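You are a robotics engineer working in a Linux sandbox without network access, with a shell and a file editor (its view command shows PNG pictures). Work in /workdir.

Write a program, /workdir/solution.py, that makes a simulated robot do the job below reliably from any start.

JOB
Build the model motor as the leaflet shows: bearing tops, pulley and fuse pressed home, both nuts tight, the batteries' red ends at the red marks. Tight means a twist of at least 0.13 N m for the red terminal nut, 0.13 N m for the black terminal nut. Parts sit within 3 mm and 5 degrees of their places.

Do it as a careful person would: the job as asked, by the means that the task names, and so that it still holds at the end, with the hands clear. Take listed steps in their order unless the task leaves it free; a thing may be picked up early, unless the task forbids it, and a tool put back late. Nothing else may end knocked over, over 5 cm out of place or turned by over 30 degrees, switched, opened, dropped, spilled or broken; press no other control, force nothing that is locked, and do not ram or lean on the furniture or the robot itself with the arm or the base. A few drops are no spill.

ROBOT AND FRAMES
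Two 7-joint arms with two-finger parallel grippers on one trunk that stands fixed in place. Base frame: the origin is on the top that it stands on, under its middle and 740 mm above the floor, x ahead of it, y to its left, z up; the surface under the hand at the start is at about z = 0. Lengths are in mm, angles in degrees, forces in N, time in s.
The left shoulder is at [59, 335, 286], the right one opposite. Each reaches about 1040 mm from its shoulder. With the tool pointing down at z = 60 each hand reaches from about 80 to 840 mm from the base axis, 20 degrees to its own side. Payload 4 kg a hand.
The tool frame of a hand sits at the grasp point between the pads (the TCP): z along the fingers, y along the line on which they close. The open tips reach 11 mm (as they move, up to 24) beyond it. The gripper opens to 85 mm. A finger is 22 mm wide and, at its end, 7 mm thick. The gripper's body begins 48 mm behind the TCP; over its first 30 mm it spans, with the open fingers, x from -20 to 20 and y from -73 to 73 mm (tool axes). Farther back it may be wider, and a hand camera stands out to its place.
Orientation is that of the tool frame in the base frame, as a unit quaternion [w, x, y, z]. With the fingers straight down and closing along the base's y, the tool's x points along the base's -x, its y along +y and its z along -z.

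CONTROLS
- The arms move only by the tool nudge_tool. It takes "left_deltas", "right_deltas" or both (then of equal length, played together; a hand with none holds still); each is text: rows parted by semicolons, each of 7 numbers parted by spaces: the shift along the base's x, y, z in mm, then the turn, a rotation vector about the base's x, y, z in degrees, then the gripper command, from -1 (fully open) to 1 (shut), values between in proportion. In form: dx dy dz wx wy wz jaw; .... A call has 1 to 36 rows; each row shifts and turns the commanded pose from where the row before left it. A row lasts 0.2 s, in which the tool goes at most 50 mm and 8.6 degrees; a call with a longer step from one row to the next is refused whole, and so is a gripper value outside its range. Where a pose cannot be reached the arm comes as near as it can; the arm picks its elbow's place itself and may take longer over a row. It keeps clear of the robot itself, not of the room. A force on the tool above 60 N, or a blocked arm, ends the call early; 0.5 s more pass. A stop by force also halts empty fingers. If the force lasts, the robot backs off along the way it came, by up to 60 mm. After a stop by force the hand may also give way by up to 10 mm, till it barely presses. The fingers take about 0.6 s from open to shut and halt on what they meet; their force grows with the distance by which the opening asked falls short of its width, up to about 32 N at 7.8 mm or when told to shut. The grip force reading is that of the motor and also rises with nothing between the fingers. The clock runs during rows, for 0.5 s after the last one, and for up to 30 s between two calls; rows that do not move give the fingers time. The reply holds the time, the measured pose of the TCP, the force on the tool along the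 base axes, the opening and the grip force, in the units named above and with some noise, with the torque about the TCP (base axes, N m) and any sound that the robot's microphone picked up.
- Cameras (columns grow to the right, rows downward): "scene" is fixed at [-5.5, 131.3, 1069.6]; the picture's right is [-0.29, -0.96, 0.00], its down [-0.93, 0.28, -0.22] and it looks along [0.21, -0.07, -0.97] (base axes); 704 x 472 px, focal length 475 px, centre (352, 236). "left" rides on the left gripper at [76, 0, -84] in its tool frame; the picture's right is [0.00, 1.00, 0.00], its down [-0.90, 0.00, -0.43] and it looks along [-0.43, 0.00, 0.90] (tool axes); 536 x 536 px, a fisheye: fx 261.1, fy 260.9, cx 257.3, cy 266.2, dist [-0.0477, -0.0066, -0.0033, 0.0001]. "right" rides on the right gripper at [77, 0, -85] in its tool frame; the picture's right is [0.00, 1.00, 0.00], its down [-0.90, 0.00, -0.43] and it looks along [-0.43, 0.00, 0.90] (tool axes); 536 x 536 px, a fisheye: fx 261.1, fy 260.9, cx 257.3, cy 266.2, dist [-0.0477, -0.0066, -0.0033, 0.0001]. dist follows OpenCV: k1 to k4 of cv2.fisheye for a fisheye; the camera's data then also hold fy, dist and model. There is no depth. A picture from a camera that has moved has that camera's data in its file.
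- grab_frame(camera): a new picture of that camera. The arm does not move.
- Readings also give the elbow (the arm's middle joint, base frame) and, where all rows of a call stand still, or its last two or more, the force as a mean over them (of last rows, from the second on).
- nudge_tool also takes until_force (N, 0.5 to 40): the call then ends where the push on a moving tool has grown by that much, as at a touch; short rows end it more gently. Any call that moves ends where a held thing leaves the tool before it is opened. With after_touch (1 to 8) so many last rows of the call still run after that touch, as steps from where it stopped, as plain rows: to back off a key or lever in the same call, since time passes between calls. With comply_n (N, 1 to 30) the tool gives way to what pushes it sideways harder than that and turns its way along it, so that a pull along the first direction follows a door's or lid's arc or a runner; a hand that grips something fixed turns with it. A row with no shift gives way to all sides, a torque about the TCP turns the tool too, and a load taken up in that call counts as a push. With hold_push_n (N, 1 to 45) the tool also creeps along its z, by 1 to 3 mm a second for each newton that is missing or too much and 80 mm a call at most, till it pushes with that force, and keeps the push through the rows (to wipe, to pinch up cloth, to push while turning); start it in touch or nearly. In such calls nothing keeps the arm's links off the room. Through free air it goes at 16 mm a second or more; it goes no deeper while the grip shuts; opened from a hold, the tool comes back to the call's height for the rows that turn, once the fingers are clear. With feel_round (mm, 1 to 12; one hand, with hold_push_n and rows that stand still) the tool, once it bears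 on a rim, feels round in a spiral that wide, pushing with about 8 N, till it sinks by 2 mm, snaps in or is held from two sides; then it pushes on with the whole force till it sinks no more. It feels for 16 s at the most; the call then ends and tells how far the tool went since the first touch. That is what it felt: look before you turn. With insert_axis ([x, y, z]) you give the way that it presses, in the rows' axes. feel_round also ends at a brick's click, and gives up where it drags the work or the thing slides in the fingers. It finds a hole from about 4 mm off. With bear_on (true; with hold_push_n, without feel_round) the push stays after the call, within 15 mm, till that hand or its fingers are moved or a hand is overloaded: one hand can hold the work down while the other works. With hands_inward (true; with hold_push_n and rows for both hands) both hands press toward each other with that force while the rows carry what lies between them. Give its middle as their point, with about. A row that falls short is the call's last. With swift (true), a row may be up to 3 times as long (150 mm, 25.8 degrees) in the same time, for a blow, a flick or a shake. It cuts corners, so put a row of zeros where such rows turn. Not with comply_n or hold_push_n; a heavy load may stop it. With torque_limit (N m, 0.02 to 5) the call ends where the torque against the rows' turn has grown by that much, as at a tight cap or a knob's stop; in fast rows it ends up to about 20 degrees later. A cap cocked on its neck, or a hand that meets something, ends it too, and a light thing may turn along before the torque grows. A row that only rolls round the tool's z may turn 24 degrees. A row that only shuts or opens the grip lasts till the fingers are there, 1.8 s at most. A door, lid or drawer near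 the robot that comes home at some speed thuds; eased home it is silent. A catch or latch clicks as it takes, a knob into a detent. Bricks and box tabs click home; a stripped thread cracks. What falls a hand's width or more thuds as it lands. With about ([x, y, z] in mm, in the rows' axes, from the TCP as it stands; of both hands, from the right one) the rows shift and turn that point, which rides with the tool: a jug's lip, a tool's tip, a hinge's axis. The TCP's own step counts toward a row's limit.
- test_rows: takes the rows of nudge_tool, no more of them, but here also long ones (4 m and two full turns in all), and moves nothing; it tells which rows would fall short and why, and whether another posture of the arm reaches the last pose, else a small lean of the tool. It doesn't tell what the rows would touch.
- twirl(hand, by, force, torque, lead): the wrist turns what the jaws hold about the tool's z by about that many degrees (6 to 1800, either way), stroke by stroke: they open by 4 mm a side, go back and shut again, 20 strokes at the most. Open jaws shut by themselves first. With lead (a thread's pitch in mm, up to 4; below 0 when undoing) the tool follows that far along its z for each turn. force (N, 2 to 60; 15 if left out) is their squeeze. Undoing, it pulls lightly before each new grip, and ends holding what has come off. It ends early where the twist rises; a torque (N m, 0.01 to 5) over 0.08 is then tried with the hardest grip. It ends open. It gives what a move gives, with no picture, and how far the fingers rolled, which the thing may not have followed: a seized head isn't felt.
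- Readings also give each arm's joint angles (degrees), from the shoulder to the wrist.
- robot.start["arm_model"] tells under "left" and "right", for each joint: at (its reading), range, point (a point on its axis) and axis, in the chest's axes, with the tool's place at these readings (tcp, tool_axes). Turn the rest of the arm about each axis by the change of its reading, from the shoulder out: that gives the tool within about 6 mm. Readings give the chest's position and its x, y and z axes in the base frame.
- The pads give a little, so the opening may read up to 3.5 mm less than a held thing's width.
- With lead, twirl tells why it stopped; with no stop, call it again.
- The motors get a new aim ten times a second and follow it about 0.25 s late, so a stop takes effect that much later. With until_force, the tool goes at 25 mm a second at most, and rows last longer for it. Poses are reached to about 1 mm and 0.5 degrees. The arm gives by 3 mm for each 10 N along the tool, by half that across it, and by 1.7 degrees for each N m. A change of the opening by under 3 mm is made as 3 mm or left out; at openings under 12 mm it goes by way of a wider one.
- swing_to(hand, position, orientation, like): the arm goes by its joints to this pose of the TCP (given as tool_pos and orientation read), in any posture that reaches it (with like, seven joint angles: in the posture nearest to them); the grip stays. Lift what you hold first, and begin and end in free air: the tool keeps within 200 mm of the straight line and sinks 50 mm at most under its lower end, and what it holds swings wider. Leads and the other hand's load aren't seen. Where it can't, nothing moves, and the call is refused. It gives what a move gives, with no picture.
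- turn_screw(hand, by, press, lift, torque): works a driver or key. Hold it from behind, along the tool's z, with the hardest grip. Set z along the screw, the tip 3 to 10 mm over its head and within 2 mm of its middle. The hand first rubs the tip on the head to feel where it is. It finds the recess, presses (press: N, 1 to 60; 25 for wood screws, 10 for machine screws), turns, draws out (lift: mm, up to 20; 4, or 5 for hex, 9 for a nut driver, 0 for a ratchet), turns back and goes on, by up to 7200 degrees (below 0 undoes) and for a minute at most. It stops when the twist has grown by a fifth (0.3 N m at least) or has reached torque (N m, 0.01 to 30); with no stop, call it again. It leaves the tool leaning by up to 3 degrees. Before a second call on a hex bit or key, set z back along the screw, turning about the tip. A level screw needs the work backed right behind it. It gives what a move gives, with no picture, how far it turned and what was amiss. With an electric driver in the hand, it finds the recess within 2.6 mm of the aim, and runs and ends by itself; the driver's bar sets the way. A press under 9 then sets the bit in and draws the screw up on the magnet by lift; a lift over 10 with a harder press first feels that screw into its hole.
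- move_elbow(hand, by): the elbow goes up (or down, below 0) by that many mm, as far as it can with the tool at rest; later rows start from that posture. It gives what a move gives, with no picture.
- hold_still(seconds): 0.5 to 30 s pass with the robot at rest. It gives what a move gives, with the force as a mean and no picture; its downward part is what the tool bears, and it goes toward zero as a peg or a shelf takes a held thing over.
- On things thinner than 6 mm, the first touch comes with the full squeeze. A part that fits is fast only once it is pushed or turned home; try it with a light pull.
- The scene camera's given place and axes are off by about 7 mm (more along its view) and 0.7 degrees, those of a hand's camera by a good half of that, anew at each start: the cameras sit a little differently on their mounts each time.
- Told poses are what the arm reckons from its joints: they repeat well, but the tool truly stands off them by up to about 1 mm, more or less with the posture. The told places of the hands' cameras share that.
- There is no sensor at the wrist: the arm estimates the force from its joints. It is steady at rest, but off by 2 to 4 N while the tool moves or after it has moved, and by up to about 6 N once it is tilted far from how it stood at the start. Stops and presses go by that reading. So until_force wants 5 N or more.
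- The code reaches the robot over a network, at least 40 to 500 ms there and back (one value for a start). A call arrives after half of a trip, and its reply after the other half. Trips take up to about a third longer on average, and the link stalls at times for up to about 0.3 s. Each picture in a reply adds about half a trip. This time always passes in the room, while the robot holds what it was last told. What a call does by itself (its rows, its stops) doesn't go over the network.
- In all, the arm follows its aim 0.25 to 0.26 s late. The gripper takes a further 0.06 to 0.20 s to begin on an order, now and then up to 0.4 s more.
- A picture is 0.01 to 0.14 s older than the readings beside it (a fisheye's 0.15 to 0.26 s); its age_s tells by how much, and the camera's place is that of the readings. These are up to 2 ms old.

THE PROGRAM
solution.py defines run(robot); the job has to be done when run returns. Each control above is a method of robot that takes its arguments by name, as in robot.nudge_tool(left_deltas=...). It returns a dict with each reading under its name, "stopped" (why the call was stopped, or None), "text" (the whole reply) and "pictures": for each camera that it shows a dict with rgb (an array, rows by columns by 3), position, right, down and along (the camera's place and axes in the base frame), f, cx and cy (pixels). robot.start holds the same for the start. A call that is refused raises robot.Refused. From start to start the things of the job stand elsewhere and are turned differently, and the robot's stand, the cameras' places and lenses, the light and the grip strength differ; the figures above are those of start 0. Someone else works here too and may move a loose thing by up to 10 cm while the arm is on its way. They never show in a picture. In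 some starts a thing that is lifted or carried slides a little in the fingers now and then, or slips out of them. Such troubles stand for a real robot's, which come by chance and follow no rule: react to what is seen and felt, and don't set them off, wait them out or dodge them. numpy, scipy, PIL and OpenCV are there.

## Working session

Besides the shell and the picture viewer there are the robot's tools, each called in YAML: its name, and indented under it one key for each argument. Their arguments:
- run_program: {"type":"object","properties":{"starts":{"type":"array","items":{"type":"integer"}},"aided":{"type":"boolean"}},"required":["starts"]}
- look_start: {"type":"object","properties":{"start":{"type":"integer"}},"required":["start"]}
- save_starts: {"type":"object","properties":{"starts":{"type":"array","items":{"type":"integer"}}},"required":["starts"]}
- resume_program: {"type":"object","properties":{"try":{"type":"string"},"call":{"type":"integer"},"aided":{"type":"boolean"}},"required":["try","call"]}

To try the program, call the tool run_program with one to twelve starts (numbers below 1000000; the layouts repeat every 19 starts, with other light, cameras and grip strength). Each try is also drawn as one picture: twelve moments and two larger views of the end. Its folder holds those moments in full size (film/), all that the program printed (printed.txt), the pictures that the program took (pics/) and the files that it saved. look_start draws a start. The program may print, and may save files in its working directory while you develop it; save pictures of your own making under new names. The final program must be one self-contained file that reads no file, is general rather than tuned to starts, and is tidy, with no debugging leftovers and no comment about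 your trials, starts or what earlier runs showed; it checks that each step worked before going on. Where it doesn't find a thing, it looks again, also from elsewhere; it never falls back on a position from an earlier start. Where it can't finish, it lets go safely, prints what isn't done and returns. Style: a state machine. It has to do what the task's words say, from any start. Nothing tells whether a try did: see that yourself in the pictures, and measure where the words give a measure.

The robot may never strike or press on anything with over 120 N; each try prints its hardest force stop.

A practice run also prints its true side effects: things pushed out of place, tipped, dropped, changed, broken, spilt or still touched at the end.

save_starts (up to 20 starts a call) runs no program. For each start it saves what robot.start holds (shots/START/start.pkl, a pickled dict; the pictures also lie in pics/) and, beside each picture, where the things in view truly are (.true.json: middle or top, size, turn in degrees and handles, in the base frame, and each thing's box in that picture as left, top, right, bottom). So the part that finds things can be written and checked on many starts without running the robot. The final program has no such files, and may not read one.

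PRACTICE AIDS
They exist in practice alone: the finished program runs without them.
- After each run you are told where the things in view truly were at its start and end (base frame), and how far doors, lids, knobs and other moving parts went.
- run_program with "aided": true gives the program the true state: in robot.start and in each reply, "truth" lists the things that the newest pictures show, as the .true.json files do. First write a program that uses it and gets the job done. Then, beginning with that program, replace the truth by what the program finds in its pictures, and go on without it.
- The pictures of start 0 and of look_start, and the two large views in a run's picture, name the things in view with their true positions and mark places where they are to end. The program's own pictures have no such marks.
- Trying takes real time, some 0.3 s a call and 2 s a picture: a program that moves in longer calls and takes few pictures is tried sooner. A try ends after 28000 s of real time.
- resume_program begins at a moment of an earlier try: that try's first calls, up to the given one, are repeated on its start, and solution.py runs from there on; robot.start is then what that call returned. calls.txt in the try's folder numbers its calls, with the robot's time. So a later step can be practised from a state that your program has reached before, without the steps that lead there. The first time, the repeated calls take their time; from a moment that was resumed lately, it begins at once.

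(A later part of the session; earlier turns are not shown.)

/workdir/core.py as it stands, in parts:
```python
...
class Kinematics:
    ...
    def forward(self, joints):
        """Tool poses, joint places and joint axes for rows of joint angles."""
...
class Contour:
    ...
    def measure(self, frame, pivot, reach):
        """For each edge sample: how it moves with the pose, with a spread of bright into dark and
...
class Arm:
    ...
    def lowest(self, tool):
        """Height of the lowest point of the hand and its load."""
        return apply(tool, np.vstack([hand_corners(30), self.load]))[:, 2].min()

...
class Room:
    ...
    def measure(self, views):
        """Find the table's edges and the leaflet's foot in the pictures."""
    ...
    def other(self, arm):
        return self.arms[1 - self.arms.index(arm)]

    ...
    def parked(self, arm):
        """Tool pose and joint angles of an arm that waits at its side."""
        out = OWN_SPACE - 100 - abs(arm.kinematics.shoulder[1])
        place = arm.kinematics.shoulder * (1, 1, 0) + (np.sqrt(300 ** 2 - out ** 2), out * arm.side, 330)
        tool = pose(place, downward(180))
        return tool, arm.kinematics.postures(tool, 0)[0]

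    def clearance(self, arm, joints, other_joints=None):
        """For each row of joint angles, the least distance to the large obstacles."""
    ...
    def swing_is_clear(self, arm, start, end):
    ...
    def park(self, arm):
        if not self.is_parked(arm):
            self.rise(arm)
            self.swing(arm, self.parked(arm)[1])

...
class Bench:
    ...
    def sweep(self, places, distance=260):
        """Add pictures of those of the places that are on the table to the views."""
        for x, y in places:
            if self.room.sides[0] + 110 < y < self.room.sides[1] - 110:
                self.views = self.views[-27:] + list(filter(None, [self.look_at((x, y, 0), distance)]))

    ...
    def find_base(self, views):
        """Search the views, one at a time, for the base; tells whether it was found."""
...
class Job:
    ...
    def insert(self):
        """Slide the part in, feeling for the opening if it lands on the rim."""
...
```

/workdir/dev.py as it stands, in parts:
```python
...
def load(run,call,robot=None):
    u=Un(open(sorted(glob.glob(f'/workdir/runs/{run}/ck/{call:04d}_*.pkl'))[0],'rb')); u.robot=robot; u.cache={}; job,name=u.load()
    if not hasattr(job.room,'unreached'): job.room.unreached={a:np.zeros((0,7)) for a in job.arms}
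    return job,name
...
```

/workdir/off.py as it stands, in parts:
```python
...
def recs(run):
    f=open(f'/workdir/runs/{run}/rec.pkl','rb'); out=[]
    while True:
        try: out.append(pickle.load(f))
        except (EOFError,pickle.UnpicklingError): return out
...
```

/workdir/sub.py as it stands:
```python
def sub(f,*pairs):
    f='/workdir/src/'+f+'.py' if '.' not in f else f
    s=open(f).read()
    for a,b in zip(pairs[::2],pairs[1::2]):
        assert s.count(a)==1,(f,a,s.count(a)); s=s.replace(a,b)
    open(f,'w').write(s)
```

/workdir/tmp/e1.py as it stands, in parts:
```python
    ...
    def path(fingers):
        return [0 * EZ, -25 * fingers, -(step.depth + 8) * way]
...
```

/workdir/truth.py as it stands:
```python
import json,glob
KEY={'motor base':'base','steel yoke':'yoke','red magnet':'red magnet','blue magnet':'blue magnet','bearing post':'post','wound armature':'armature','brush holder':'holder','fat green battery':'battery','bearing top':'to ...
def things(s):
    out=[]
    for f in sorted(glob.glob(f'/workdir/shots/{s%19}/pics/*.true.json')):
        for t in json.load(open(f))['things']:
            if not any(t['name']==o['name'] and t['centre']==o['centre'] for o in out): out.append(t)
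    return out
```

run_program:
  starts: [57,61,65,68,69,70,71,74]
  aided: true

```text
start 57: the program ran to its end; ended at 2930 s after 1229 calls; force stops 0; side effects: none; picture: runs/025_start57/film.png
truly, at the start (base frame, mm): motor base middle [277.0, 32.0, 34.0], turned -24.0 degrees; steel yoke middle [440.0, 236.0, 28.0], turned 170.0 degrees; red magnet middle [365.0, 331.0, 20.0], turned -158.0 degrees; blue magnet middle [319.0, 303.0, 20.0], turned -94.0 degrees; bearing post middle [404.0, 378.0, 31.0], turned 50.0 degrees; bearing post middle [384.0, -174.0, 31.0], turned 109.0 degrees; wound armature middle [443.0, -232.0, 29.0], turned -98.0 degrees; brush holder middle [283.0, -160.0, 29.0], turned -90.0 degrees; brush holder middle [388.0, -380.0, 9.0], turned -9.0 degrees; fat green battery middle [127.0, 194.0, 13.0], turned -99.0 degrees; fat green battery middle [264.0, 236.0, 18.0], turned -92.0 degrees; bearing top middle [359.0, 275.0, 11.0], turned 49.0 degrees; bearing top middle [372.0, -219.0, 11.0], turned -152.0 degrees; orange pulley middle [375.0, -285.0, 12.0], turned -90.0 degrees; red terminal nut middle [313.0, -364.0, 9.0], turned 10.0 degrees; black terminal nut middle [186.0, -280.0, 9.0], turned -27.0 degrees
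truly, at the end (base frame, mm): motor base middle [278.0, 32.0, 34.0], turned -24.0 degrees; steel yoke middle [267.0, 65.0, 37.0], turned -24.0 degrees; red magnet middle [278.0, 90.0, 58.0], turned -24.0 degrees; blue magnet middle [255.0, 39.0, 58.0], turned -24.0 degrees; bearing post middle [345.0, 30.0, 41.0], turned 156.0 degrees; bearing post middle [232.0, 81.0, 41.0], turned 156.0 degrees; wound armature middle [294.0, 53.0, 58.0], turned -27.0 degrees; brush holder middle [328.0, 66.0, 38.0], turned -25.0 degrees; brush holder middle [307.0, 18.0, 38.0], turned 156.0 degrees; fat green battery middle [252.0, -13.0, 27.0], turned -25.0 degrees; fat green battery middle [194.0, 13.0, 27.0], turned -24.0 degrees; bearing top middle [345.0, 30.0, 68.0], turned 156.0 degrees; bearing top middle [232.0, 81.0, 68.0], turned -24.0 degrees; orange pulley middle [360.0, 23.0, 58.0], turned -115.0 degrees; red terminal nut middle [332.0, 75.0, 69.0], turned -11.0 degrees; black terminal nut middle [303.0, 9.0, 69.0], turned 113.0 degrees
yoke: the part is not where it was
front bearing top: the fingers did not close on the part
front bearing top: a finger met something on its way down
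front bearing top: there is no way to take the part
front bearing top: the fingers did not close on the part
front bearing top: the part is not where it was
front bearing top: no camera can be brought there
The motor is built.

start 61: the program ran to its end; ended at 2872 s after 1159 calls; force stops 0; side effects: none; picture: runs/025_start61/film.png
truly, at the start (base frame, mm): motor base middle [217.0, -11.0, 34.0], turned -175.0 degrees; steel yoke middle [383.0, 178.0, 28.0], turned -90.0 degrees; red magnet middle [263.0, 271.0, 20.0], turned 87.0 degrees; blue magnet middle [302.0, 329.0, 20.0], turned -121.0 degrees; bearing post middle [297.0, 170.0, 32.0], turned -90.0 degrees; bearing post middle [344.0, -274.0, 31.0], turned -167.0 degrees; wound armature middle [393.0, -282.0, 29.0], turned -98.0 degrees; brush holder middle [395.0, -159.0, 24.0], turned -99.0 degrees; brush holder middle [249.0, -396.0, 24.0], turned 128.0 degrees; fat green battery middle [99.0, 184.0, 13.0], turned 68.0 degrees; fat green battery middle [184.0, 266.0, 18.0], turned 72.0 degrees; bearing top middle [300.0, 251.0, 11.0], turned 71.0 degrees; bearing top middle [300.0, -247.0, 11.0], turned 138.0 degrees; orange pulley middle [308.0, -370.0, 12.0], turned 99.0 degrees; red terminal nut middle [260.0, -325.0, 12.0], turned -90.0 degrees; black terminal nut middle [143.0, -333.0, 9.0], turned 90.0 degrees
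truly, at the end (base frame, mm): motor base middle [216.0, -11.0, 34.0], turned -175.0 degrees; steel yoke middle [242.0, -35.0, 37.0], turned 5.0 degrees; red magnet middle [245.0, -63.0, 58.0], turned 5.0 degrees; blue magnet middle [240.0, -8.0, 58.0], turned 5.0 degrees; bearing post middle [157.0, -43.0, 41.0], turned -175.0 degrees; bearing post middle [280.0, -32.0, 41.0], turned -175.0 degrees; wound armature middle [212.0, -38.0, 58.0], turned 175.0 degrees; brush holder middle [189.0, -66.0, 38.0], turned -175.0 degrees; brush holder middle [185.0, -14.0, 38.0], turned 5.0 degrees; fat green battery middle [280.0, 45.0, 27.0], turned -174.0 degrees; fat green battery middle [217.0, 40.0, 27.0], turned -175.0 degrees; bearing top middle [280.0, -32.0, 68.0], turned 4.0 degrees; bearing top middle [157.0, -43.0, 68.0], turned 5.0 degrees; orange pulley middle [140.0, -44.0, 58.0], turned 95.0 degrees; red terminal nut middle [190.0, -76.0, 69.0], turned -16.0 degrees; black terminal nut middle [184.0, -4.0, 69.0], turned 72.0 degrees
rear post: the fingers did not close on the part
black nut: the left arm was stopped (left hand): the held thing left the tool; the commanded pose is now the measured one
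black nut: the left arm was stopped (left hand): the held thing left the tool; the commanded pose is now the measured one
The motor is built.

start 65: the program ran to its end; ended at 8 s after 1 calls; force stops 0; side effects: none; picture: runs/025_start65/film.png
truly, at the start (base frame, mm): motor base middle [302.0, -133.0, 34.0], turned -11.0 degrees; steel yoke middle [433.0, 78.0, 28.0], turned -90.0 degrees; red magnet middle [431.0, 154.0, 20.0], turned 44.0 degrees; blue magnet middle [380.0, 212.0, 20.0], turned 110.0 degrees; bearing post middle [310.0, 17.0, 27.0], turned 112.0 degrees; bearing post middle [339.0, -246.0, 12.0], turned -127.0 degrees; wound armature middle [443.0, -382.0, 29.0], turned -97.0 degrees; brush holder middle [284.0, -310.0, 29.0], turned -90.0 degrees; brush holder middle [308.0, -447.0, 29.0], turned 72.0 degrees; fat green battery middle [275.0, 175.0, 18.0], turned -90.0 degrees; fat green battery middle [100.0, 77.0, 13.0], turned -163.0 degrees; bearing top middle [369.0, 162.0, 11.0], turned -4.0 degrees; bearing top middle [381.0, -336.0, 11.0], turned 67.0 degrees; orange pulley middle [375.0, -435.0, 12.0], turned -90.0 degrees; red terminal nut middle [288.0, -405.0, 12.0], turned 11.0 degrees; black terminal nut middle [244.0, -467.0, 12.0], turned -160.0 degrees
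truly, at the end (base frame, mm): motor base middle [302.0, -133.0, 34.0], turned -11.0 degrees; steel yoke middle [433.0, 78.0, 28.0], turned -90.0 degrees; red magnet middle [431.0, 154.0, 20.0], turned 44.0 degrees; blue magnet middle [380.0, 212.0, 20.0], turned 110.0 degrees; bearing post middle [310.0, 17.0, 27.0], turned 112.0 degrees; bearing post middle [339.0, -246.0, 12.0], turned -127.0 degrees; wound armature middle [443.0, -382.0, 29.0], turned -97.0 degrees; brush holder middle [284.0, -310.0, 29.0], turned -90.0 degrees; brush holder middle [308.0, -447.0, 29.0], turned 72.0 degrees; fat green battery middle [275.0, 175.0, 18.0], turned -90.0 degrees; fat green battery middle [100.0, 77.0, 13.0], turned -163.0 degrees; bearing top middle [369.0, 162.0, 11.0], turned -4.0 degrees; bearing top middle [381.0, -336.0, 11.0], turned 67.0 degrees; orange pulley middle [375.0, -435.0, 12.0], turned -90.0 degrees; red terminal nut middle [288.0, -405.0, 12.0], turned 11.0 degrees; black terminal nut middle [244.0, -467.0, 12.0], turned -160.0 degrees
EXCEPTION

start 68: the program ran to its end; ended at 7 s after 1 calls; force stops 0; side effects: none; picture: runs/025_start68/film.png
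truly, at the start (base frame, mm): motor base middle [222.0, -18.0, 34.0], turned -62.0 degrees; steel yoke middle [376.0, 190.0, 28.0], turned -89.0 degrees; red magnet middle [321.0, 324.0, 20.0], turned -93.0 degrees; blue magnet middle [319.0, 201.0, 20.0], turned -89.0 degrees; bearing post middle [456.0, 244.0, 26.0], turned -177.0 degrees; bearing post middle [344.0, -255.0, 31.0], turned 25.0 degrees; wound armature middle [393.0, -282.0, 29.0], turned -97.0 degrees; brush holder middle [233.0, -210.0, 29.0], turned -90.0 degrees; brush holder middle [234.0, -265.0, 29.0], turned -90.0 degrees; fat green battery middle [204.0, 334.0, 18.0], turned -141.0 degrees; fat green battery middle [100.0, 237.0, 13.0], turned -71.0 degrees; bearing top middle [296.0, 259.0, 11.0], turned -179.0 degrees; bearing top middle [276.0, -307.0, 11.0], turned -11.0 degrees; orange pulley middle [325.0, -323.0, 12.0], turned -44.0 degrees; red terminal nut middle [257.0, -356.0, 12.0], turned -1.0 degrees; black terminal nut middle [232.0, -400.0, 9.0], turned 12.0 degrees
truly, at the end (base frame, mm): motor base middle [222.0, -18.0, 34.0], turned -62.0 degrees; steel yoke middle [376.0, 190.0, 28.0], turned -89.0 degrees; red magnet middle [321.0, 324.0, 20.0], turned -93.0 degrees; blue magnet middle [319.0, 201.0, 20.0], turned -89.0 degrees; bearing post middle [456.0, 244.0, 26.0], turned -177.0 degrees; bearing post middle [344.0, -255.0, 31.0], turned 25.0 degrees; wound armature middle [393.0, -282.0, 29.0], turned -97.0 degrees; brush holder middle [233.0, -210.0, 29.0], turned -90.0 degrees; brush holder middle [234.0, -265.0, 29.0], turned -90.0 degrees; fat green battery middle [204.0, 334.0, 18.0], turned -141.0 degrees; fat green battery middle [100.0, 237.0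, 13.0], turned -71.0 degrees; bearing top middle [296.0, 259.0, 11.0], turned -179.0 degrees; bearing top middle [276.0, -307.0, 11.0], turned -11.0 degrees; orange pulley middle [325.0, -323.0, 12.0], turned -44.0 degrees; red terminal nut middle [257.0, -356.0, 12.0], turned -1.0 degrees; black terminal nut middle [232.0, -400.0, 9.0], turned 12.0 degrees
EXCEPTION

start 69: the program ran to its end; ended at 8 s after 1 calls; force stops 0; side effects: none; picture: runs/025_start69/film.png
truly, at the start (base frame, mm): motor base middle [281.0, 60.0, 34.0], turned 14.0 degrees; steel yoke middle [444.0, 279.0, 28.0], turned -3.0 degrees; red magnet middle [397.0, 429.0, 20.0], turned 64.0 degrees; blue magnet middle [313.0, 278.0, 20.0], turned -39.0 degrees; bearing post middle [382.0, 291.0, 31.0], turned -36.0 degrees; bearing post middle [390.0, -113.0, 31.0], turned 8.0 degrees; wound armature middle [443.0, -182.0, 29.0], turned -96.0 degrees; brush holder middle [446.0, -51.0, 8.0], turned -125.0 degrees; brush holder middle [283.0, -165.0, 29.0], turned -90.0 degrees; fat green battery middle [246.0, 360.0, 18.0], turned -92.0 degrees; fat green battery middle [153.0, 425.0, 13.0], turned 113.0 degrees; bearing top middle [318.0, 372.0, 11.0], turned 179.0 degrees; bearing top middle [374.0, -174.0, 11.0], turned -93.0 degrees; orange pulley middle [361.0, -269.0, 12.0], turned -106.0 degrees; red terminal nut middle [310.0, -225.0, 12.0], turned -90.0 degrees; black terminal nut middle [168.0, -197.0, 7.0], turned 69.0 degrees
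truly, at the end (base frame, mm): motor base middle [281.0, 60.0, 34.0], turned 14.0 degrees; steel yoke middle [444.0, 279.0, 28.0], turned -3.0 degrees; red magnet middle [397.0, 429.0, 20.0], turned 64.0 degrees; blue magnet middle [313.0, 278.0, 20.0], turned -39.0 degrees; bearing post middle [382.0, 291.0, 31.0], turned -36.0 degrees; bearing post middle [390.0, -113.0, 31.0], turned 8.0 degrees; wound armature middle [443.0, -182.0, 29.0], turned -96.0 degrees; brush holder middle [446.0, -51.0, 8.0], turned -125.0 degrees; brush holder middle [283.0, -165.0, 29.0], turned -90.0 degrees; fat green battery middle [246.0, 360.0, 18.0], turned -92.0 degrees; fat green battery middle [153.0, 425.0, 13.0], turned 113.0 degrees; bearing top middle [318.0, 372.0, 11.0], turned 179.0 degrees; bearing top middle [374.0, -174.0, 11.0], turned -93.0 degrees; orange pulley middle [361.0, -269.0, 12.0], turned -106.0 degrees; red terminal nut middle [310.0, -225.0, 12.0], turned -90.0 degrees; black terminal nut middle [168.0, -197.0, 7.0], turned 69.0 degrees
EXCEPTION

start 70: the program ran to its end; ended at 8 s after 1 calls; force stops 0; side effects: none; picture: runs/025_start70/film.png
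truly, at the start (base frame, mm): motor base middle [283.0, -87.0, 34.0], turned -88.0 degrees; steel yoke middle [433.0, 128.0, 28.0], turned -90.0 degrees; red magnet middle [324.0, 259.0, 20.0], turned 100.0 degrees; blue magnet middle [342.0, 208.0, 20.0], turned -14.0 degrees; bearing post middle [416.0, 181.0, 31.0], turned -166.0 degrees; bearing post middle [393.0, -344.0, 31.0], turned -65.0 degrees; wound armature middle [443.0, -332.0, 29.0], turned -137.0 degrees; brush holder middle [284.0, -260.0, 29.0], turned -90.0 degrees; brush holder middle [284.0, -315.0, 29.0], turned -90.0 degrees; fat green battery middle [53.0, 240.0, 13.0], turned 157.0 degrees; fat green battery middle [275.0, 138.0, 18.0], turned -90.0 degrees; bearing top middle [312.0, 159.0, 11.0], turned 3.0 degrees; bearing top middle [347.0, -312.0, 11.0], turned -90.0 degrees; orange pulley middle [348.0, -388.0, 12.0], turned -99.0 degrees; red terminal nut middle [323.0, -522.0, 9.0], turned -89.0 degrees; black terminal nut middle [204.0, -450.0, 7.0], turned 158.0 degrees
truly, at the end (base frame, mm): motor base middle [283.0, -87.0, 34.0], turned -88.0 degrees; steel yoke middle [433.0, 128.0, 28.0], turned -90.0 degrees; red magnet middle [324.0, 259.0, 20.0], turned 100.0 degrees; blue magnet middle [342.0, 208.0, 20.0], turned -14.0 degrees; bearing post middle [416.0, 181.0, 31.0], turned -166.0 degrees; bearing post middle [393.0, -344.0, 31.0], turned -65.0 degrees; wound armature middle [443.0, -332.0, 29.0], turned -137.0 degrees; brush holder middle [284.0, -260.0, 29.0], turned -90.0 degrees; brush holder middle [284.0, -315.0, 29.0], turned -90.0 degrees; fat green battery middle [53.0, 240.0, 13.0], turned 157.0 degrees; fat green battery middle [275.0, 138.0,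 18.0], turned -90.0 degrees; bearing top middle [312.0, 159.0, 11.0], turned 3.0 degrees; bearing top middle [347.0, -312.0, 11.0], turned -90.0 degrees; orange pulley middle [348.0, -388.0, 12.0], turned -99.0 degrees; red terminal nut middle [323.0, -522.0, 9.0], turned -89.0 degrees; black terminal nut middle [204.0, -450.0, 7.0], turned 158.0 degrees
EXCEPTION

start 71: the program ran to its end; ended at 9 s after 1 calls; force stops 0; side effects: none; picture: runs/025_start71/film.png
truly, at the start (base frame, mm): motor base middle [279.0, -8.0, 34.0], turned -14.0 degrees; steel yoke middle [392.0, 183.0, 28.0], turned -33.0 degrees; red magnet middle [405.0, 265.0, 20.0], turned -90.0 degrees; blue magnet middle [429.0, 323.0, 20.0], turned -117.0 degrees; bearing post middle [322.0, 242.0, 31.0], turned 114.0 degrees; bearing post middle [331.0, -202.0, 31.0], turned -68.0 degrees; wound armature middle [393.0, -282.0, 29.0], turned -97.0 degrees; brush holder middle [233.0, -210.0, 29.0], turned -90.0 degrees; brush holder middle [361.0, -398.0, 24.0], turned 115.0 degrees; fat green battery middle [14.0, 193.0, 13.0], turned 26.0 degrees; fat green battery middle [59.0, 126.0, 13.0], turned 174.0 degrees; bearing top middle [261.0, 209.0, 11.0], turned 173.0 degrees; bearing top middle [297.0, -262.0, 11.0], turned -90.0 degrees; orange pulley middle [325.0, -335.0, 12.0], turned -90.0 degrees; red terminal nut middle [243.0, -360.0, 12.0], turned 156.0 degrees; black terminal nut middle [195.0, -309.0, 12.0], turned -67.0 degrees
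truly, at the end (base frame, mm): motor base middle [279.0, -8.0, 34.0], turned -14.0 degrees; steel yoke middle [392.0, 183.0, 28.0], turned -33.0 degrees; red magnet middle [405.0, 265.0, 20.0], turned -90.0 degrees; blue magnet middle [429.0, 323.0, 20.0], turned -117.0 degrees; bearing post middle [322.0, 242.0, 31.0], turned 114.0 degrees; bearing post middle [331.0, -202.0, 31.0], turned -68.0 degrees; wound armature middle [393.0, -282.0, 29.0], turned -97.0 degrees; brush holder middle [233.0, -210.0, 29.0], turned -90.0 degrees; brush holder middle [361.0, -398.0, 24.0], turned 115.0 degrees; fat green battery middle [14.0, 193.0, 13.0], turned 26.0 degrees; fat green battery middle [59.0, 126.0, 13.0], turned 174.0 degrees; bearing top middle [261.0, 209.0, 11.0], turned 173.0 degrees; bearing top middle [297.0, -262.0, 11.0], turned -90.0 degrees; orange pulley middle [325.0, -335.0, 12.0], turned -90.0 degrees; red terminal nut middle [243.0, -360.0, 12.0], turned 156.0 degrees; black terminal nut middle [195.0, -309.0, 12.0], turned -67.0 degrees
EXCEPTION

start 74: the program ran to its end; ended at 1943 s after 875 calls; force stops 0; side effects: none; picture: runs/025_start74/film.png
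truly, at the start (base frame, mm): motor base middle [218.0, 10.0, 34.0], turned 4.0 degrees; steel yoke middle [383.0, 178.0, 28.0], turned -90.0 degrees; red magnet middle [400.0, 221.0, 20.0], turned -7.0 degrees; blue magnet middle [281.0, 309.0, 20.0], turned 92.0 degrees; bearing post middle [242.0, 331.0, 31.0], turned 100.0 degrees; bearing post middle [313.0, -105.0, 16.0], turned 25.0 degrees; wound armature middle [393.0, -282.0, 29.0], turned -98.0 degrees; brush holder middle [253.0, -364.0, 29.0], turned -107.0 degrees; brush holder middle [234.0, -265.0, 29.0], turned -90.0 degrees; fat green battery middle [191.0, 175.0, 18.0], turned -74.0 degrees; fat green battery middle [72.0, 189.0, 13.0], turned -57.0 degrees; bearing top middle [254.0, 174.0, 11.0], turned 39.0 degrees; bearing top middle [334.0, -272.0, 11.0], turned -159.0 degrees; orange pulley middle [311.0, -367.0, 12.0], turned -95.0 degrees; red terminal nut middle [286.0, -325.0, 12.0], turned 89.0 degrees; black terminal nut middle [197.0, -299.0, 12.0], turned -23.0 degrees
truly, at the end (base frame, mm): motor base middle [218.0, 11.0, 34.0], turned 4.0 degrees; steel yoke middle [192.0, 35.0, 37.0], turned -176.0 degrees; red magnet middle [190.0, 62.0, 58.0], turned -176.0 degrees; blue magnet middle [194.0, 7.0, 58.0], turned -176.0 degrees; bearing post middle [155.0, 32.0, 41.0], turned -176.0 degrees; bearing post middle [278.0, 41.0, 41.0], turned 4.0 degrees; wound armature middle [223.0, 38.0, 58.0], turned -1.0 degrees; brush holder middle [250.0, 13.0, 38.0], turned -176.0 degrees; brush holder middle [246.0, 66.0, 38.0], turned 4.0 degrees; fat green battery middle [154.0, -45.0, 27.0], turned 4.0 degrees; fat green battery middle [216.0, -43.0, 27.0], turned 4.0 degrees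; bearing top middle [155.0, 32.0, 68.0], turned -176.0 degrees; bearing top middle [278.0, 41.0, 68.0], turned 4.0 degrees; orange pulley middle [295.0, 43.0, 58.0], turned -86.0 degrees; red terminal nut middle [245.0, 75.0, 69.0], turned -28.0 degrees; black terminal nut middle [251.0, 3.0, 69.0], turned -55.0 degrees
The motor is built.
```

```bash
cd /workdir; tail -22 runs/025_start65/log.txt | cut -c1-200
```

```text
[0 0s] == survey None
[1 42s] Traceback (most recent call last):
  File "/workdir/dev.py", line 84, in main
    job.run(st)
    ~~~~~~~^^^^
  File "/workdir/core.py", line 2007, in run
    state = state()
  File "/workdir/core.py", line 2026, in survey
    self.room.measure(bench.views)
    ~~~~~~~~~~~~~~~~~^^^^^^^^^^^^^
  File "/workdir/core.py", line 1351, in measure
    plain = cv2.morphologyEx(((table > 0.6) & (weights > 1e-3)).astype(np.uint8), cv2.MORPH_OPEN, np.ones((3, 3)))
                             ^^^^^^^^^^^^^^^^^^^^^^^^^^^^^^^^^^^^^^^^^
AttributeError: 'bool' object has no attribute 'astype'
```

```bash
cd /workdir && cat runs/025_start65/calls.txt | head; cat off.py; cat > tmp/x.py <<'EOF'
from off import *
import dev,core
for run in ('025_start65','025_start57','025_start74'):
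    R=recs(run); st=R[0][2]
    class Fake:
        start=st; Refused=Exception
    job=core.Job(Fake()); room=job.room
    for arm in job.arms:
        p=room.parked(arm)[1]; path=np.linspace(arm.joints,p,25); tools=arm.kinematics.forward(path)[0]; places=tools[:,:3,3]
        clear=room.clearance(arm,path,room.other(arm).joints)
        print(run,arm.name,np.round(arm.joints),np.round(p),room.swing_is_clear(arm,arm.joints,p),np.round(clear[::3]),round(min(arm.lowest(t) for t in tools)),round(places[:,2].min()),round(np.linalg.norm(places - np.linspace(places[0], places[-1], 25), axis=1).max()))
    print([ (x[0],x[1].get('hand')) for x in R[1:5]])
EOF
./py tmp/x.py
```

```text
1 7.5 s swing_to
"""offline helpers"""
import sys,glob,pickle,time,os; sys.path.insert(0,'/workdir')
from core import *
import core
from dev import records
from truth import things,KEY
RUNS=[os.path.basename(d) for d in sorted(glob.glob('/workdir/runs/009_*')+glob.glob('/workdir/runs/010_*'))]
KINDS={'yoke':YOKE,'red magnet':RED_MAGNET,'blue magnet':BLUE_MAGNET,'post':POST,'armature':ARMATURE,'holder':HOLDER,'battery':BATTERY,'top':TOP,'pulley':PULLEY,'red nut':RED_NUT,'black nut':BLACK_NUT}
def recs(run):
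    f=open(f'/workdir/runs/{run}/rec.pkl','rb'); out=[]
    while True:
        try: out.append(pickle.load(f))
        except (EOFError,pickle.UnpicklingError): return out
def views(run,with_start=False):
    R=recs(run); st=R[0][2]; lens={n:Lens() for n in ('left','right','scene')}; out=[]; last=st
    mount={n:inverse(tool_pose(st,n))@camera_pose(st['pictures'][n]) for n in ('left','right')}
    for i,(name,k,r) in enumerate(R):
        if not isinstance(r,dict): continue
        if 'left_gripper_width' in r: last=r
        if name=='start' and not with_start: continue
        for cam,p in (r.get('pictures') or {}).items():
            if cam=='scene': v=View(p,lens[cam])
            else: v=View(p,lens[cam],[(hand_shape(round(last[cam+'_gripper_width'])),camera_pose(p)@inverse(mount[cam]),1.0)])
            v.name=cam; v.call=i; out.append(v)
    return out
def true_frame(t):
    if t['name']=='motor base': return pose((*t['centre'][:2],0),turn(EZ,t['yaw']))
    k=KINDS[KEY[t['name']]]; R=turn(EZ,t['yaw'])
    return pose(np.array(t['centre'])-R@k.shape.middle,R)
def save(n,im): cv2.imwrite(n,np.ascontiguousarray(np.clip(im,0,255).astype(np.uint8)[:,:,::-1]))
def crop(v,items,centre,w=60,n=240):
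    """zoomed picture round a point with outlines of (shape,frame) items"""
    c=v.project(np.array(centre,float)); half=w/2*v.focal[0]/np.linalg.norm(np.array(centre)-v.eye); s=n/2/half
    M=np.array([[s,0,n/2-s*c[0]],[0,s,n/2-s*c[1]]]); im=cv2.warpAffine(v.image,M,(n,n),flags=cv2.INTER_CUBIC).clip(0,255).astype(np.uint8)
    for j,(shape,frame) in enumerate(items):
        p=Contour(shape,frame,v).point
        if len(p):
            for q in (v.project(apply(frame,p))-c)*s+n/2: cv2.circle(im,(int(q[0]*16),int(q[1]*16)),10,[(255,0,255),(0,255,255),(255,255,0)][j%3],-1,cv2.LINE_AA,4)
    return im
def sheet(ims,cols):
    ims=list(ims); ims+=[np.zeros_like(ims[0])]*(-len(ims)%cols)
    return np.vstack([np.hstack(ims[i:i+cols]) for i in range(0,len(ims),cols)])
def label(im,t):
    im=np.ascontiguousarray(im); cv2.putText(im,t,(3,12),0,0.4,(0,0,0),3); cv2.putText(im,t,(3,12),0,0.4,(255,255,0),1); return im
def cviews(run):
    HE=pickle.load(open('/workdir/tmp/he.pkl','rb')); V=[v for v in views(run,True) if v.name!='scene']
    for v in V: v.lens.correction=HE[run,v.name]
    return V,HE[run,'left','base']
R10=[r for r in RUNS if r.startswith('010')]
025_start65 left [ 34.  25. -20.  82.   9.  75. 125.] [-28.  -1.   0. 103.  -0.  78.  28.] True [151. 115.  90.  77.  81. 101. 125.  66.  24.] 255 279 96
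025_start65 right [   4.   32.   42.   80.  -22.   76. -141.] [-28.  -1.   0. 103.   0.  78.  28.] False [-11. -16. -32. -42. -44. -33. -14.  11.  24.] 226 250 5
[('swing_to', 'left')]
025_start57 left [ -7.  15. -37.  92.   9.  76. 148.] [-28.  -1.   0. 103.   0.  78.  28.] True [121. 113. 106. 106. 115. 121.  94.  54.  24.] 283 306 37
025_start57 right [-28.  31. -68.  80.  29.  88. 142.] [-28.  -1.   0. 103.   0.  78.  28.] True [ 61.  72.  72.  79.  94. 106.  84.  49.  24.] 284 311 31
[('swing_to', 'right'), ('swing_to', 'left'), ('hold_still', None), ('grab_frame', None)]
025_start74 left [ 10.  35. -30.  67.  17.  82. 141.] [-28.  -1.   0. 103.  -0.  78.  28.] True [ 7.  6. 11. 23. 47. 82. 93. 51. 24.] 260 283 72
025_start74 right [-34.  31. -74.  82.  30.  89. 142.] [-28.  -1.   0. 103.   0.  78.  28.] True [ 57.  74.  81.  87. 101. 104.  83.  48.  24.] 283 310 30
[('swing_to', 'right'), ('swing_to', 'left'), ('hold_still', None), ('grab_frame', None)]
```

```bash
cd /workdir && cat > tmp/e9.py <<'EOF'
import sys; sys.path.insert(0,'/workdir')
from sub import sub
sub('h_room','''        clear = self.clearance(arm, path, self.other(arm).joints)
''','''        clear = self.clearance(arm, path, self.other(arm).joints)
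        at_ends = clear[[0, -1]].min()
''','''min(18, 0.7 * clear[0] - 1, 0.7 * clear[-1] - 1)''','''min(18, at_ends - 0.3 * abs(at_ends) - 1)''')
sub('k_job','''            bench.sweep(places)
            self.room.measure(bench.views)
            if bench.find_base(bench.views):
                break
''','''            bench.sweep(places)
            if bench.views:
                self.room.measure(bench.views)
                if bench.find_base(bench.views):
                    break
''')
EOF
python tmp/e9.py; ls shots | tr '\n' ' '; cat > tmp/x.py <<'EOF'
from off import *
import dev,core
starts={f's{d}':pickle.load(open(f'shots/{d}/start.pkl','rb')) for d in sorted(os.listdir('shots'),key=int)}
for d in sorted(glob.glob('runs/02[0-5]_*')):
    if '024' not in d: starts[d[5:]]=pickle.load(open(d+'/rec.pkl','rb'))[2]
for run,st in starts.items():
    class Fake:
        start=st; Refused=Exception
    out=[]
    for first in (0,1):
        job=core.Job(Fake()); room=job.room; n=[]
        def sw(arm):
            def f(goal,j): arm.tool,arm.joints=goal,j; n.append(arm.name[0])
            return f
        for arm in job.arms: arm.swing=sw(arm)
        t=time.time()
        try:
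            for arm in (job.arms[first],job.arms[1-first]): room.park(arm)
        except Trouble as e: n.append('X')
        out.append((''.join(n),round(time.time()-t,1)))
    print(run,out,[round(float(core.Job(Fake()).room.clearance(a,a.joints)[0])) if 0 else 0 for a in ()])
EOF
./py tmp/x.py | awk '{printf "%s | ", $0} NR%2==0{print ""}'
```

```text
0 1 10 11 12 13 14 15 16 17 18 2 3 4 5 6 7 8 9 s0 [('lr', 0.0), ('rl', 0.0)] [] | s1 [('lr', 0.0), ('rl', 0.0)] [] | 
s2 [('lr', 0.0), ('rl', 0.0)] [] | s3 [('llrr', 0.1), ('rrll', 0.1)] [] | 
s4 [('lr', 0.0), ('rl', 0.0)] [] | s5 [('lr', 0.0), ('rl', 0.0)] [] | 
s6 [('lrr', 0.0), ('rrl', 0.0)] [] | s7 [('lr', 0.0), ('rl', 0.0)] [] | 
s8 [('lrr', 0.1), ('rrl', 0.1)] [] | s9 [('lr', 0.0), ('rl', 0.0)] [] | 
s10 [('lr', 0.0), ('rl', 0.0)] [] | s11 [('lrr', 0.0), ('rrl', 0.0)] [] | 
s12 [('lr', 0.0), ('rl', 0.0)] [] | s13 [('lrr', 0.1), ('rrl', 0.1)] [] | 
s14 [('lr', 0.0), ('rl', 0.0)] [] | s15 [('lr', 0.0), ('rl', 0.0)] [] | 
s16 [('lr', 0.0), ('rl', 0.0)] [] | s17 [('lr', 0.0), ('rl', 0.0)] [] | 
s18 [('lr', 0.0), ('rl', 0.0)] [] | 020_start19 [('lr', 0.0), ('rl', 0.0)] [] | 
020_start20 [('lr', 0.0), ('rl', 0.0)] [] | 020_start28 [('lr', 0.0), ('rl', 0.0)] [] | 
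021_start19 [('lr', 0.0), ('rl', 0.0)] [] | 021_start20 [('lr', 0.0), ('rl', 0.0)] [] | 
021_start21 [('lr', 0.0), ('rl', 0.0)] [] | 021_start22 [('lrr', 0.1), ('rrl', 0.1)] [] | 
021_start25 [('lr', 0.0), ('rl', 0.0)] [] | 021_start33 [('lr', 0.0), ('rl', 0.0)] [] | 
022_start20 [('lr', 0.0), ('rl', 0.0)] [] | 022_start21 [('lr', 0.0), ('rl', 0.0)] [] | 
022_start22 [('lrr', 0.1), ('rrl', 0.1)] [] | 022_start25 [('lr', 0.0), ('rl', 0.0)] [] | 
022_start34 [('lr', 0.0), ('rl', 0.0)] [] | 022_start35 [('lr', 0.0), ('rl', 0.0)] [] | 
022_start36 [('lr', 0.0), ('rl', 0.0)] [] | 022_start37 [('lr', 0.0), ('rl', 0.0)] [] | 
023_start39 [('lr', 0.0), ('rl', 0.0)] [] | 023_start40 [('lr', 0.0), ('rl', 0.0)] [] | 
023_start42 [('lr', 0.0), ('rl', 0.0)] [] | 023_start43 [('lr', 0.0), ('rl', 0.0)] [] | 
023_start45 [('llr', 0.0), ('rll', 0.0)] [] | 023_start46 [('llr', 0.0), ('rll', 0.0)] [] | 
023_start47 [('lr', 0.0), ('rl', 0.0)] [] | 023_start48 [('lr', 0.0), ('rl', 0.0)] [] | 
025_start57 [('lr', 0.0), ('rl', 0.0)] [] | 025_start61 [('lrr', 0.0), ('rrl', 0.0)] [] | 
025_start65 [('lrr', 0.1), ('rrl', 0.1)] [] | 025_start68 [('lr', 0.0), ('rl', 0.0)] [] | 
025_start69 [('lr', 0.0), ('rl', 0.0)] [] | 025_start70 [('lr', 0.0), ('rl', 0.0)] [] | 
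025_start71 [('lr', 0.0), ('rl', 0.0)] [] | 025_start74 [('lr', 0.0), ('rl', 0.0)] [] | 
```

```bash
cd /workdir && ./tr 025_start57 7 | cut -c1-190
```

```text
0 == survey None
21 find_base [(0.73, ([276., 32., 6.])), (0.76, ([275., 31., 6.])), (0.14, ([ 321., -244., 4.])), (0.09, ([ 316., -255., 5.]))]
120 refind (0.39, ([419. , 221. , 25.1]), ([27. , 20.3]), 0.4)
120 TROUBLE the part is not where it was
--
439 plan left 5.41 32.6 47 [5, 7] [-19.2 0. 5. ] STAGE
447 refind (0.48, ([ 229.2, -240.4, 17.4]), ([7.7, 2.9]), 9.4)
447 T part err [ -1.8 -321.4 -50.6] tilt 0 106
447 plan left 1.86 32.6 47 [1, 15] [19.9 0. 0.7] STAGE
452 refind (0.44, ([ 229.2, -240.7, 17.5]), ([0.4, 1.9]), 9.5)
452 T part err [ -1.8 -321.7 -50.5] tilt 0 107
456 closed 0.0 32.6 [0.3 0.2 0.3]
458 TROUBLE the fingers did not close on the part
474 refind (0.47, ([ 223.5, -243.7, 8.7]), ([12.6, 18.6]), 1.9)
474 T part err [ -7.6 -324.8 -59.7] tilt 0 87
474 plan left 5.36 32.6 47 [3, 0] [18.4 0. 6. ] STAGE
480 refind (0.43, ([ 223.5, -242.8, 9.4]), ([2. , 7.3]), 2.4)
480 T part err [ -8. -321.8 -61.4] tilt 0 90
483 touched [ 0.4 -0.2 -6.7] 1.72 8.19
484 TROUBLE a finger met something on its way down
500 refind (0.43, ([ 222.9, -244.6, 8. ]), ([3.9, 3.8]), 1.1)
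500 T part err [ -8.3 -325.6 -59.9] tilt 0 86
500 TROUBLE there is no way to take the part
--
507 plan left 5.22 32.6 47 [0, 0] [18.4 0. 6. ] STAGE
515 refind (0.48, ([ 224.4, -242.5, 5.2]), ([ 9.9, 89. ]), -1.0)
515 T part err [ -6.6 -322.4 -62. ] tilt 0 180
515 plan left 4.44 13.0 27 [0, 0] [ 0. -0. 27.] STAGE
520 refind (0.44, ([ 224.5, -242.5, 4.9]), ([1.8, 3.9]), -1.9)
520 T part err [ -6.3 -324.4 -62. ] tilt 0 180
524 closed 3.3 13.0 [ 1.8 5. -2.3]
527 TROUBLE the fingers did not close on the part
533 refind (0.7, ([ 228.4, -245.5, 8.1]), ([ 5.1, 88.7]), 1.4)
533 T part err [ -2.5 -327.1 -61.5] tilt 0 90
533 plan left 5.22 32.6 47 [0, 0] [18.4 0. 6. ] STAGE
539 refind (0.45, ([ 228.4, -241.7, 10.5]), ([5.9, 3.7]), 3.2)
539 T part err [ -2.2 -322.5 -56.5] tilt 0 90
539 plan left 5.18 32.6 47 [0, 0] [-21.6 0. 6. ] STAGE
544 refind (0.4, ([ 227.9, -244.1, 8.4]), ([ 7.5, 87. ]), 1.0)
544 TROUBLE the part is not where it was
570 TROUBLE no camera can be brought there
```

```bash
cd /workdir && cat src/f_search.py; ./lg 025_start57 60 125 | cut -c1-260 | head -30;  ./lg 025_start57 425 460 | cut -c1-200 | head -40
```

```text
# ---------------------------------------------------------------------------
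# Finding things in pictures
# ---------------------------------------------------------------------------

# The score from which a find needs no closer look.
SURE = 0.6


class Part:
    """A thing of the kit, where it was seen, and how well the pictures bore that out."""

    def __init__(self, kind, frame, score=1.0, trust=1.0):
        self.kind, self.frame, self.score, self.trust = kind, frame, score, trust
        self.misses, self.bumps = 0, np.zeros((0, 3))

    @property
    def middle(self):
        return apply(self.frame, self.kind.shape.middle)

    @property
    def cloud(self):
        return apply(self.frame, self.kind.shape.cloud)

    @property
    def blocker(self):
        return self.kind.shape, self.frame, 0.7

    def covers(self, point):
        return np.hypot(*(self.cloud[:, :2] - point[:2]).T).min() < 4

    def share_in(self, other):
        local = apply(inverse(other.frame) @ self.frame, self.kind.shape.skin[0][::7])
        return ((local > other.kind.shape.low) & (local < other.kind.shape.high)).all(1).mean()

    def overlaps(self, other):
        return max(self.share_in(other), other.share_in(self)) > 0.25


class Grid:
    """A level grid of square cells between two corners."""

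    def __init__(self, low, high, cell):
        self.low, self.cell = np.array(low[:2], float), cell
        self.size = (np.ceil((np.array(high[:2]) - self.low) / cell) + 1).astype(int)
        self.places = self.low + cell * np.indices(self.size).transpose(1, 2, 0)

    def points(self, z):
        return np.dstack([self.places, np.full(self.size, float(z))])

    def cells(self, points):
        return tuple(np.clip(np.round((points[..., :2] - self.low) / self.cell).astype(int), 0, self.size - 1).T)

    def mosaic(self, views, z, layer):
        """The mean over the views of layer(view), nearer views counting more, and its weight."""
        points, total, weights = self.points(z), 0.0, 1e-9
        for view in views:
            pixels = view.project(points)
            weight = (sample(view.clear, pixels) * view.in_picture(pixels)
                      * (300 / np.linalg.norm(points - view.eye, axis=2)) ** 6)
            total, weights = total + weight * sample(layer(view), pixels), weights + weight
        return total / weights, weights


def spots(kind, views, grid, floor):
    """The places on a grid where a patch of the kind's colour and size shows, the plainest first."""
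    size = np.sqrt(np.sort(kind.shape.high - kind.shape.low)[:2].prod())
    like, _ = grid.mosaic(views, floor + kind.waist, lambda v: v.likeness(kind.colour))
    sigma = 0.45 * size / grid.cell
    blob = cv2.GaussianBlur(like, None, sigma) - cv2.GaussianBlur(like, None, 2.5 * sigma)
    peaks = (blob > 0.05) & (blob >= cv2.dilate(blob, np.ones((5, 5))))
    alone = blob * (1 - cv2.GaussianBlur(like, None, 4 * sigma)) ** 3
    return grid.points(floor + kind.waist)[peaks][np.argsort(-alone[peaks])]


def best_views(views, point, radius, count):
    """The nearest views that show the surroundings of a point, each from another side if possible."""
    around = point + radius * np.array([EX, -EX, EY, -EY, 0 * EZ])
    options = [(np.linalg.norm(v.eye - point) * (1 + 1.5 * np.mean(~v.sees(around))), v)
               for v in views if v.sees(around).sum() >= 3]
    chosen = []
    while options and len(chosen) < count:
        def cost(option):
            apart = min((slope(unit(option[1].eye - point), unit(v.eye - point)) for v in chosen), default=25)
            return option[0] * (1.5 - min(apart, 25) / 50)
        best = min(options, key=cost)
        options.remove(best)
        if not chosen or best[0] < 2 * np.linalg.norm(chosen[0].eye - point):
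            chosen.append(best[1])
    return chosen


class Stencil:
    """Scores poses of a part near a point: its colours should show inside its outline, not round it."""

    def __init__(self, kind, views, point, play):
        self.kind, self.views, self.height = kind, views, point[2]
        cell = 1.9 * kind.shape.spacing
        reach = int(np.ceil(play / cell))
        extent = 2 * kind.shape.radius + (reach + 5) * cell
        self.grid = Grid(point - extent, point + extent, cell)
        self.shifts = np.indices((2 * reach + 1,) * 2).reshape(2, -1).T - reach
        self.names = [name for name in COLOURS if name in kind.shape.colours]
        self.labels = np.array([self.names.index(c) + 1 if c in COLOURS else -1 for c in kind.shape.skin[2]])
        self.layers = []
        for view in views:
            pixels = view.project(self.grid.points(self.height))
            layers = [sample(view.likeness(name), pixels) for name in [kind.colour] + self.names]
            self.layers.append(np.array(layers).ravel())

    def scores(self, frame):
        """The score for each shift of a frame."""
        points, total = apply(frame, self.kind.shape.skin[0]), 0.0
        offsets = self.shifts @ (self.grid.size[1], 1)
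        for view, layers in zip(self.views, self.layers):
            way = points - view.eye
            order = np.argsort(-np.einsum("nk,nk->n", way, way))
            drawn = np.zeros(self.grid.size, np.int16)
            drawn[self.grid.cells((view.eye + way * (self.height - view.eye[2]) / way[:, 2:])[order])] = self.labels[order]
            inside = np.flatnonzero(drawn > 0)
            ring = np.flatnonzero((cv2.dilate((drawn != 0).astype(np.uint8), np.ones((5, 5))) > 0) & (drawn == 0))
            inside = inside + drawn.ravel()[inside].astype(int) * drawn.size
            if len(inside):
                total = total + (layers.take(inside + offsets[:, None], mode="clip").mean(1)
                                 - layers.take(ring + offsets[:, None], mode="clip").mean(1))
        return total / len(self.views) + np.zeros(len(offsets))

    def best(self, frame):
        scores = self.scores(frame)
        shift = self.shifts[scores.argmax()] * self.grid.cell
        return Part(self.kind, shifted(frame, (*shift, 0)), float(scores.max()))


def guesses(kind, views, place, floor):
    """Rough poses for a part that lies near a place: up to two clearly different ones for each rest."""
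    stencil = Stencil(kind, views, np.array([*place[:2], floor + kind.waist]), 6 + 0.25 * kind.shape.radius)
    kept = []
    for lies in kind.lies:
        found = sorted((stencil.best(shifted(lie, (*place[:2], floor))) for lie in lies), key=lambda s: -s.score)
        apart = [s for s in found if gap(kind.nearest(s.frame, found[0].frame), found[0].frame)[1] > 50]
        kept += found[:1] + [s for s in apart[:1] if s.score > 0.85 * found[0].score]
    best = max(guess.score for guess in kept)
    return [guess.frame for guess in kept if guess.score > max(0.7 * best, 0.15)]


def reaches(views, point, doubt):
    """Search widths in pixels for a fit that starts up to doubt mm off."""
    first = max(doubt * view.focal[0] / np.linalg.norm(view.eye - point) for view in views)
    return np.geomspace(np.clip(first, 2.5, 12), 1.5, 4)


def locate_base(view, near):
    """The base's pose as one picture alone shows it, when it stands about at a frame."""
    start = Stencil(BASE, [view], apply(near, (0, 0, PLATE)), 10).best(near).frame
    for doubt, spread in ((7, (8, 8, 3, 1, 1, 4)), (2, (8, 8, 8, 3, 3, 3))):
        found = fit(BASE.shape, start, [view], spread, reaches([view], near[:3, 3], doubt))
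        start = found.frame
    return found


def calibrate(lens, views, near):
    """Find how a camera sits from views of the base from several sides; gives the base's pose.

    The lens is left as it was, and None is given, if the views do not agree."""
    fits = [(view, locate_base(view, near)) for view in views]
    seen = [(view.told, inverse(view.camera) @ found.frame) for view, found in fits if found.support > 0.5]
    marks = corners((-80, -60, PLATE), (80, 60, PLATE))[::2]

    def misses(x):
        base = apply(near @ twist(x[6:]), marks)
        return np.array([apply(told @ twist(x[:6]) @ relative, marks) - base for told, relative in seen])

    def residuals(x):
        base = near @ twist(x[6:])
        return np.r_[misses(x).ravel(), x[:3] / 20, x[3:6] * 30, base[2, 3], 300 * base[:2, 2]]

    if len(seen) < 4:
        return None
    solution = least_squares(residuals, np.zeros(12), loss="soft_l1", f_scale=0.4).x
    if np.median(np.abs(misses(solution))) > 0.5:
        return None
    lens.correction = twist(solution[:6])
    return near @ twist(solution[6:])


def settle(kind, views, frame, doubt, others=()):
    """Fit a lying part that is up to doubt mm off, first as it should rest, then more freely."""
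    middle = apply(frame, kind.shape.middle)
    rough = fit(kind.shape, frame, views, (4, 4, 3, 1, 1, 6), reaches(views, middle, doubt), others)
    return fit(kind.shape, rough.frame, views, (2, 2, 2, 4, 4, 4), (2.5, 2, 1.5), others)


def rate(kind, views, found):
    """How well colours and edges together bear out a fitted pose; very plain edges will do alone."""
    colours = Stencil(kind, views, apply(found.frame, kind.shape.middle), 0).scores(found.frame)[0]
    return float(np.sqrt(max(colours, 1.5 * (found.support - 0.5), 0) * found.support))


def identify(kind, views, place, floor, others=(), known=None, trust=1.0):
    """The best pose for a part of this kind near a place, or None.

    A known frame is tried too; its score is multiplied by trust."""
    near = best_views(views, place, 0.6 * kind.shape.radius, 2 if known is None else 3)
    found = []
    for frame in guesses(kind, near, place, floor) + ([] if known is None else [known]) if near else []:
        fitted = settle(kind, near, frame, 3 + 0.03 * kind.shape.radius, others)
        sunk = max(-kind.foot(fitted.frame) - 1.5, 0)
        unusual = max((fitted.frame @ a)[2, :3] @ kind.rests[0][2] for a in kind.alike) < 0.95
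        weight = np.exp(-sunk / 8 - 0.04 * unusual) * (trust if frame is known else 1)
        found.append(Part(kind, fitted.frame, weight * rate(kind, near, fitted)))
    return max(found, key=lambda s: s.score, default=None)


def steady(kind, views, frame, others):
    """The pose in which a part lies squarely on the table or a tray, if the views allow that."""
    square = kind.steadied(frame)
    if square is None:
        return frame
    fits = [(0.85, fit(kind.shape, frame, views, (2, 2, 2, 4, 4, 4), (2, 1.5), others))]
    for floor in (TABLE, TRAY):
        drop = floor - kind.foot(square)
        if abs(drop) < 4:
            fits.append((1 - (drop / 12) ** 2, fit(kind.shape, shifted(square, drop * EZ), views,
                                                   (2, 2, 0.12, 0.05, 0.05, 4), (4, 3, 2, 1.5), others)))
    trace('steady', [(round(f.support, 2), round(kind.foot(f.frame), 1)) for _, f in fits])
    return max(fits, key=lambda f: f[0] * f[1].support)[1].frame


def search(wanted, views, grid, known, allowed, floor=FLOOR):
    """Look for a list of kinds on a grid, away from the known things; gives the parts found."""
    found, blockers = [], [thing.blocker for thing in known]
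    for kind in dict.fromkeys(wanted):
        places = (p for p in spots(kind, views, grid, floor) if allowed(p) and not any(t.covers(p) for t in known))
        count = wanted.count(kind)
        for rank, place in enumerate(itertools.islice(places, 20)):
            if rank >= 3 + 2 * count and sum(p.kind is kind and p.score >= SURE for p in found) >= count:
                break
            found += filter(None, [identify(kind, views, place, floor, blockers)])
    taken = []
    for part in sorted(found, key=lambda p: -p.score):
        if (part.score > 0.35 and sum(t.kind is part.kind for t in taken) < wanted.count(part.kind)
                and not any(part.overlaps(thing) for thing in [*known, *taken])):
            taken.append(part)
    return taken
72 == take_stock None
72 stock [('black nut', 0.59, ([ 186., -279., 9.])), ('bearing top', 0.55, ([ 226., -216., 8.])), ('bearing post', 0.54, ([ 383., -173., 33.]))] []
82 stock [('bearing top', 0.55, ([ 226., -216., 8.])), ('bearing post', 0.54, ([ 383., -173., 33.]))] []
92 stock [('bearing post', 0.54, ([ 383., -173., 33.])), ('bearing top', 0.51, ([ 226., -246., 7.]))] []
102 stock [('bearing top', 0.51, ([ 226., -246., 7.]))] []
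112 stock [] []
120 refind (0.39, ([419. , 221. , 25.1]), ([27. , 20.3]), 0.4)
120 TROUBLE the part is not where it was
121 == take_stock yoke
121 stock [] ['yoke']
425 HEARD snap
425 short -1.2 of 6.0 [ 0.63 -0.62]
427 == verify rear bearing top
435 check rear bearing top [(0.78, 0.6), (0.79, 0.7), (0.71, 1.1)] [-0.1 -0. -0. ]
439 refind (0.55, ([ 227.1, -240.4, 10.3]), ([ 2.6, 12.2]), 2.5)
439 first 0.0 None
439 stop [0. 0. 1.] [165. -76.] 1.22
439 stop [0. 0. 1.] [165. -76.] 1.22
439 stop [0. 0. 1.] [438. -46.] 1.22
439 stop [0. 0. 1.] [438. -46.] 1.22
439 stop [0. 0. 1.] [444. 107.] 1.26
439 stop [0. 0. 1.] [444. 107.] 1.26
439 stop [-1. -0. -0.] [159. -76.] 5.07
439 stop [-1. -0. -0.] [159. -78.] 5.35
439 stop [-1. -0. -0.] [432. -46.] 5.06
439 stop [-1. -0. -0.] [432. -46.] 5.06
439 stop [-1. -0. -0.] [438. 107.] 5.07
439 stop [-1. -0. -0.] [438. 107.] 5.69
439 first 2.02 None
439 first 2.02 None
439 first 2.02 None
439 first 2.02 None
439 first 2.06 None
439 first 2.06 None
439 first 5.86 5.41
439 first 5.86 None
439 first 5.87 None
439 first 5.87 None
439 first 6.15 None
439 first 6.76 None
439 plan left 5.41 32.6 47 [5, 7] [-19.2 0. 5. ] STAGE
447 refind (0.48, ([ 229.2, -240.4, 17.4]), ([7.7, 2.9]), 9.4)
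447 first 0.0 None
447 stop [0. 0. 1.] [165. -76.] 1.22
447 stop [0. 0. 1.] [165. -76.] 1.22
447 stop [0. 0. 1.] [438. -46.] 1.22
447 stop [0. 0. 1.] [438. -46.] 1.22
447 stop [0. 0. 1.] [444. 107.] 1.26
447 stop [0. 0. 1.] [444. 107.] 1.26
447 stop [-1. -0. -0.] [159. -76.] 5.07
```

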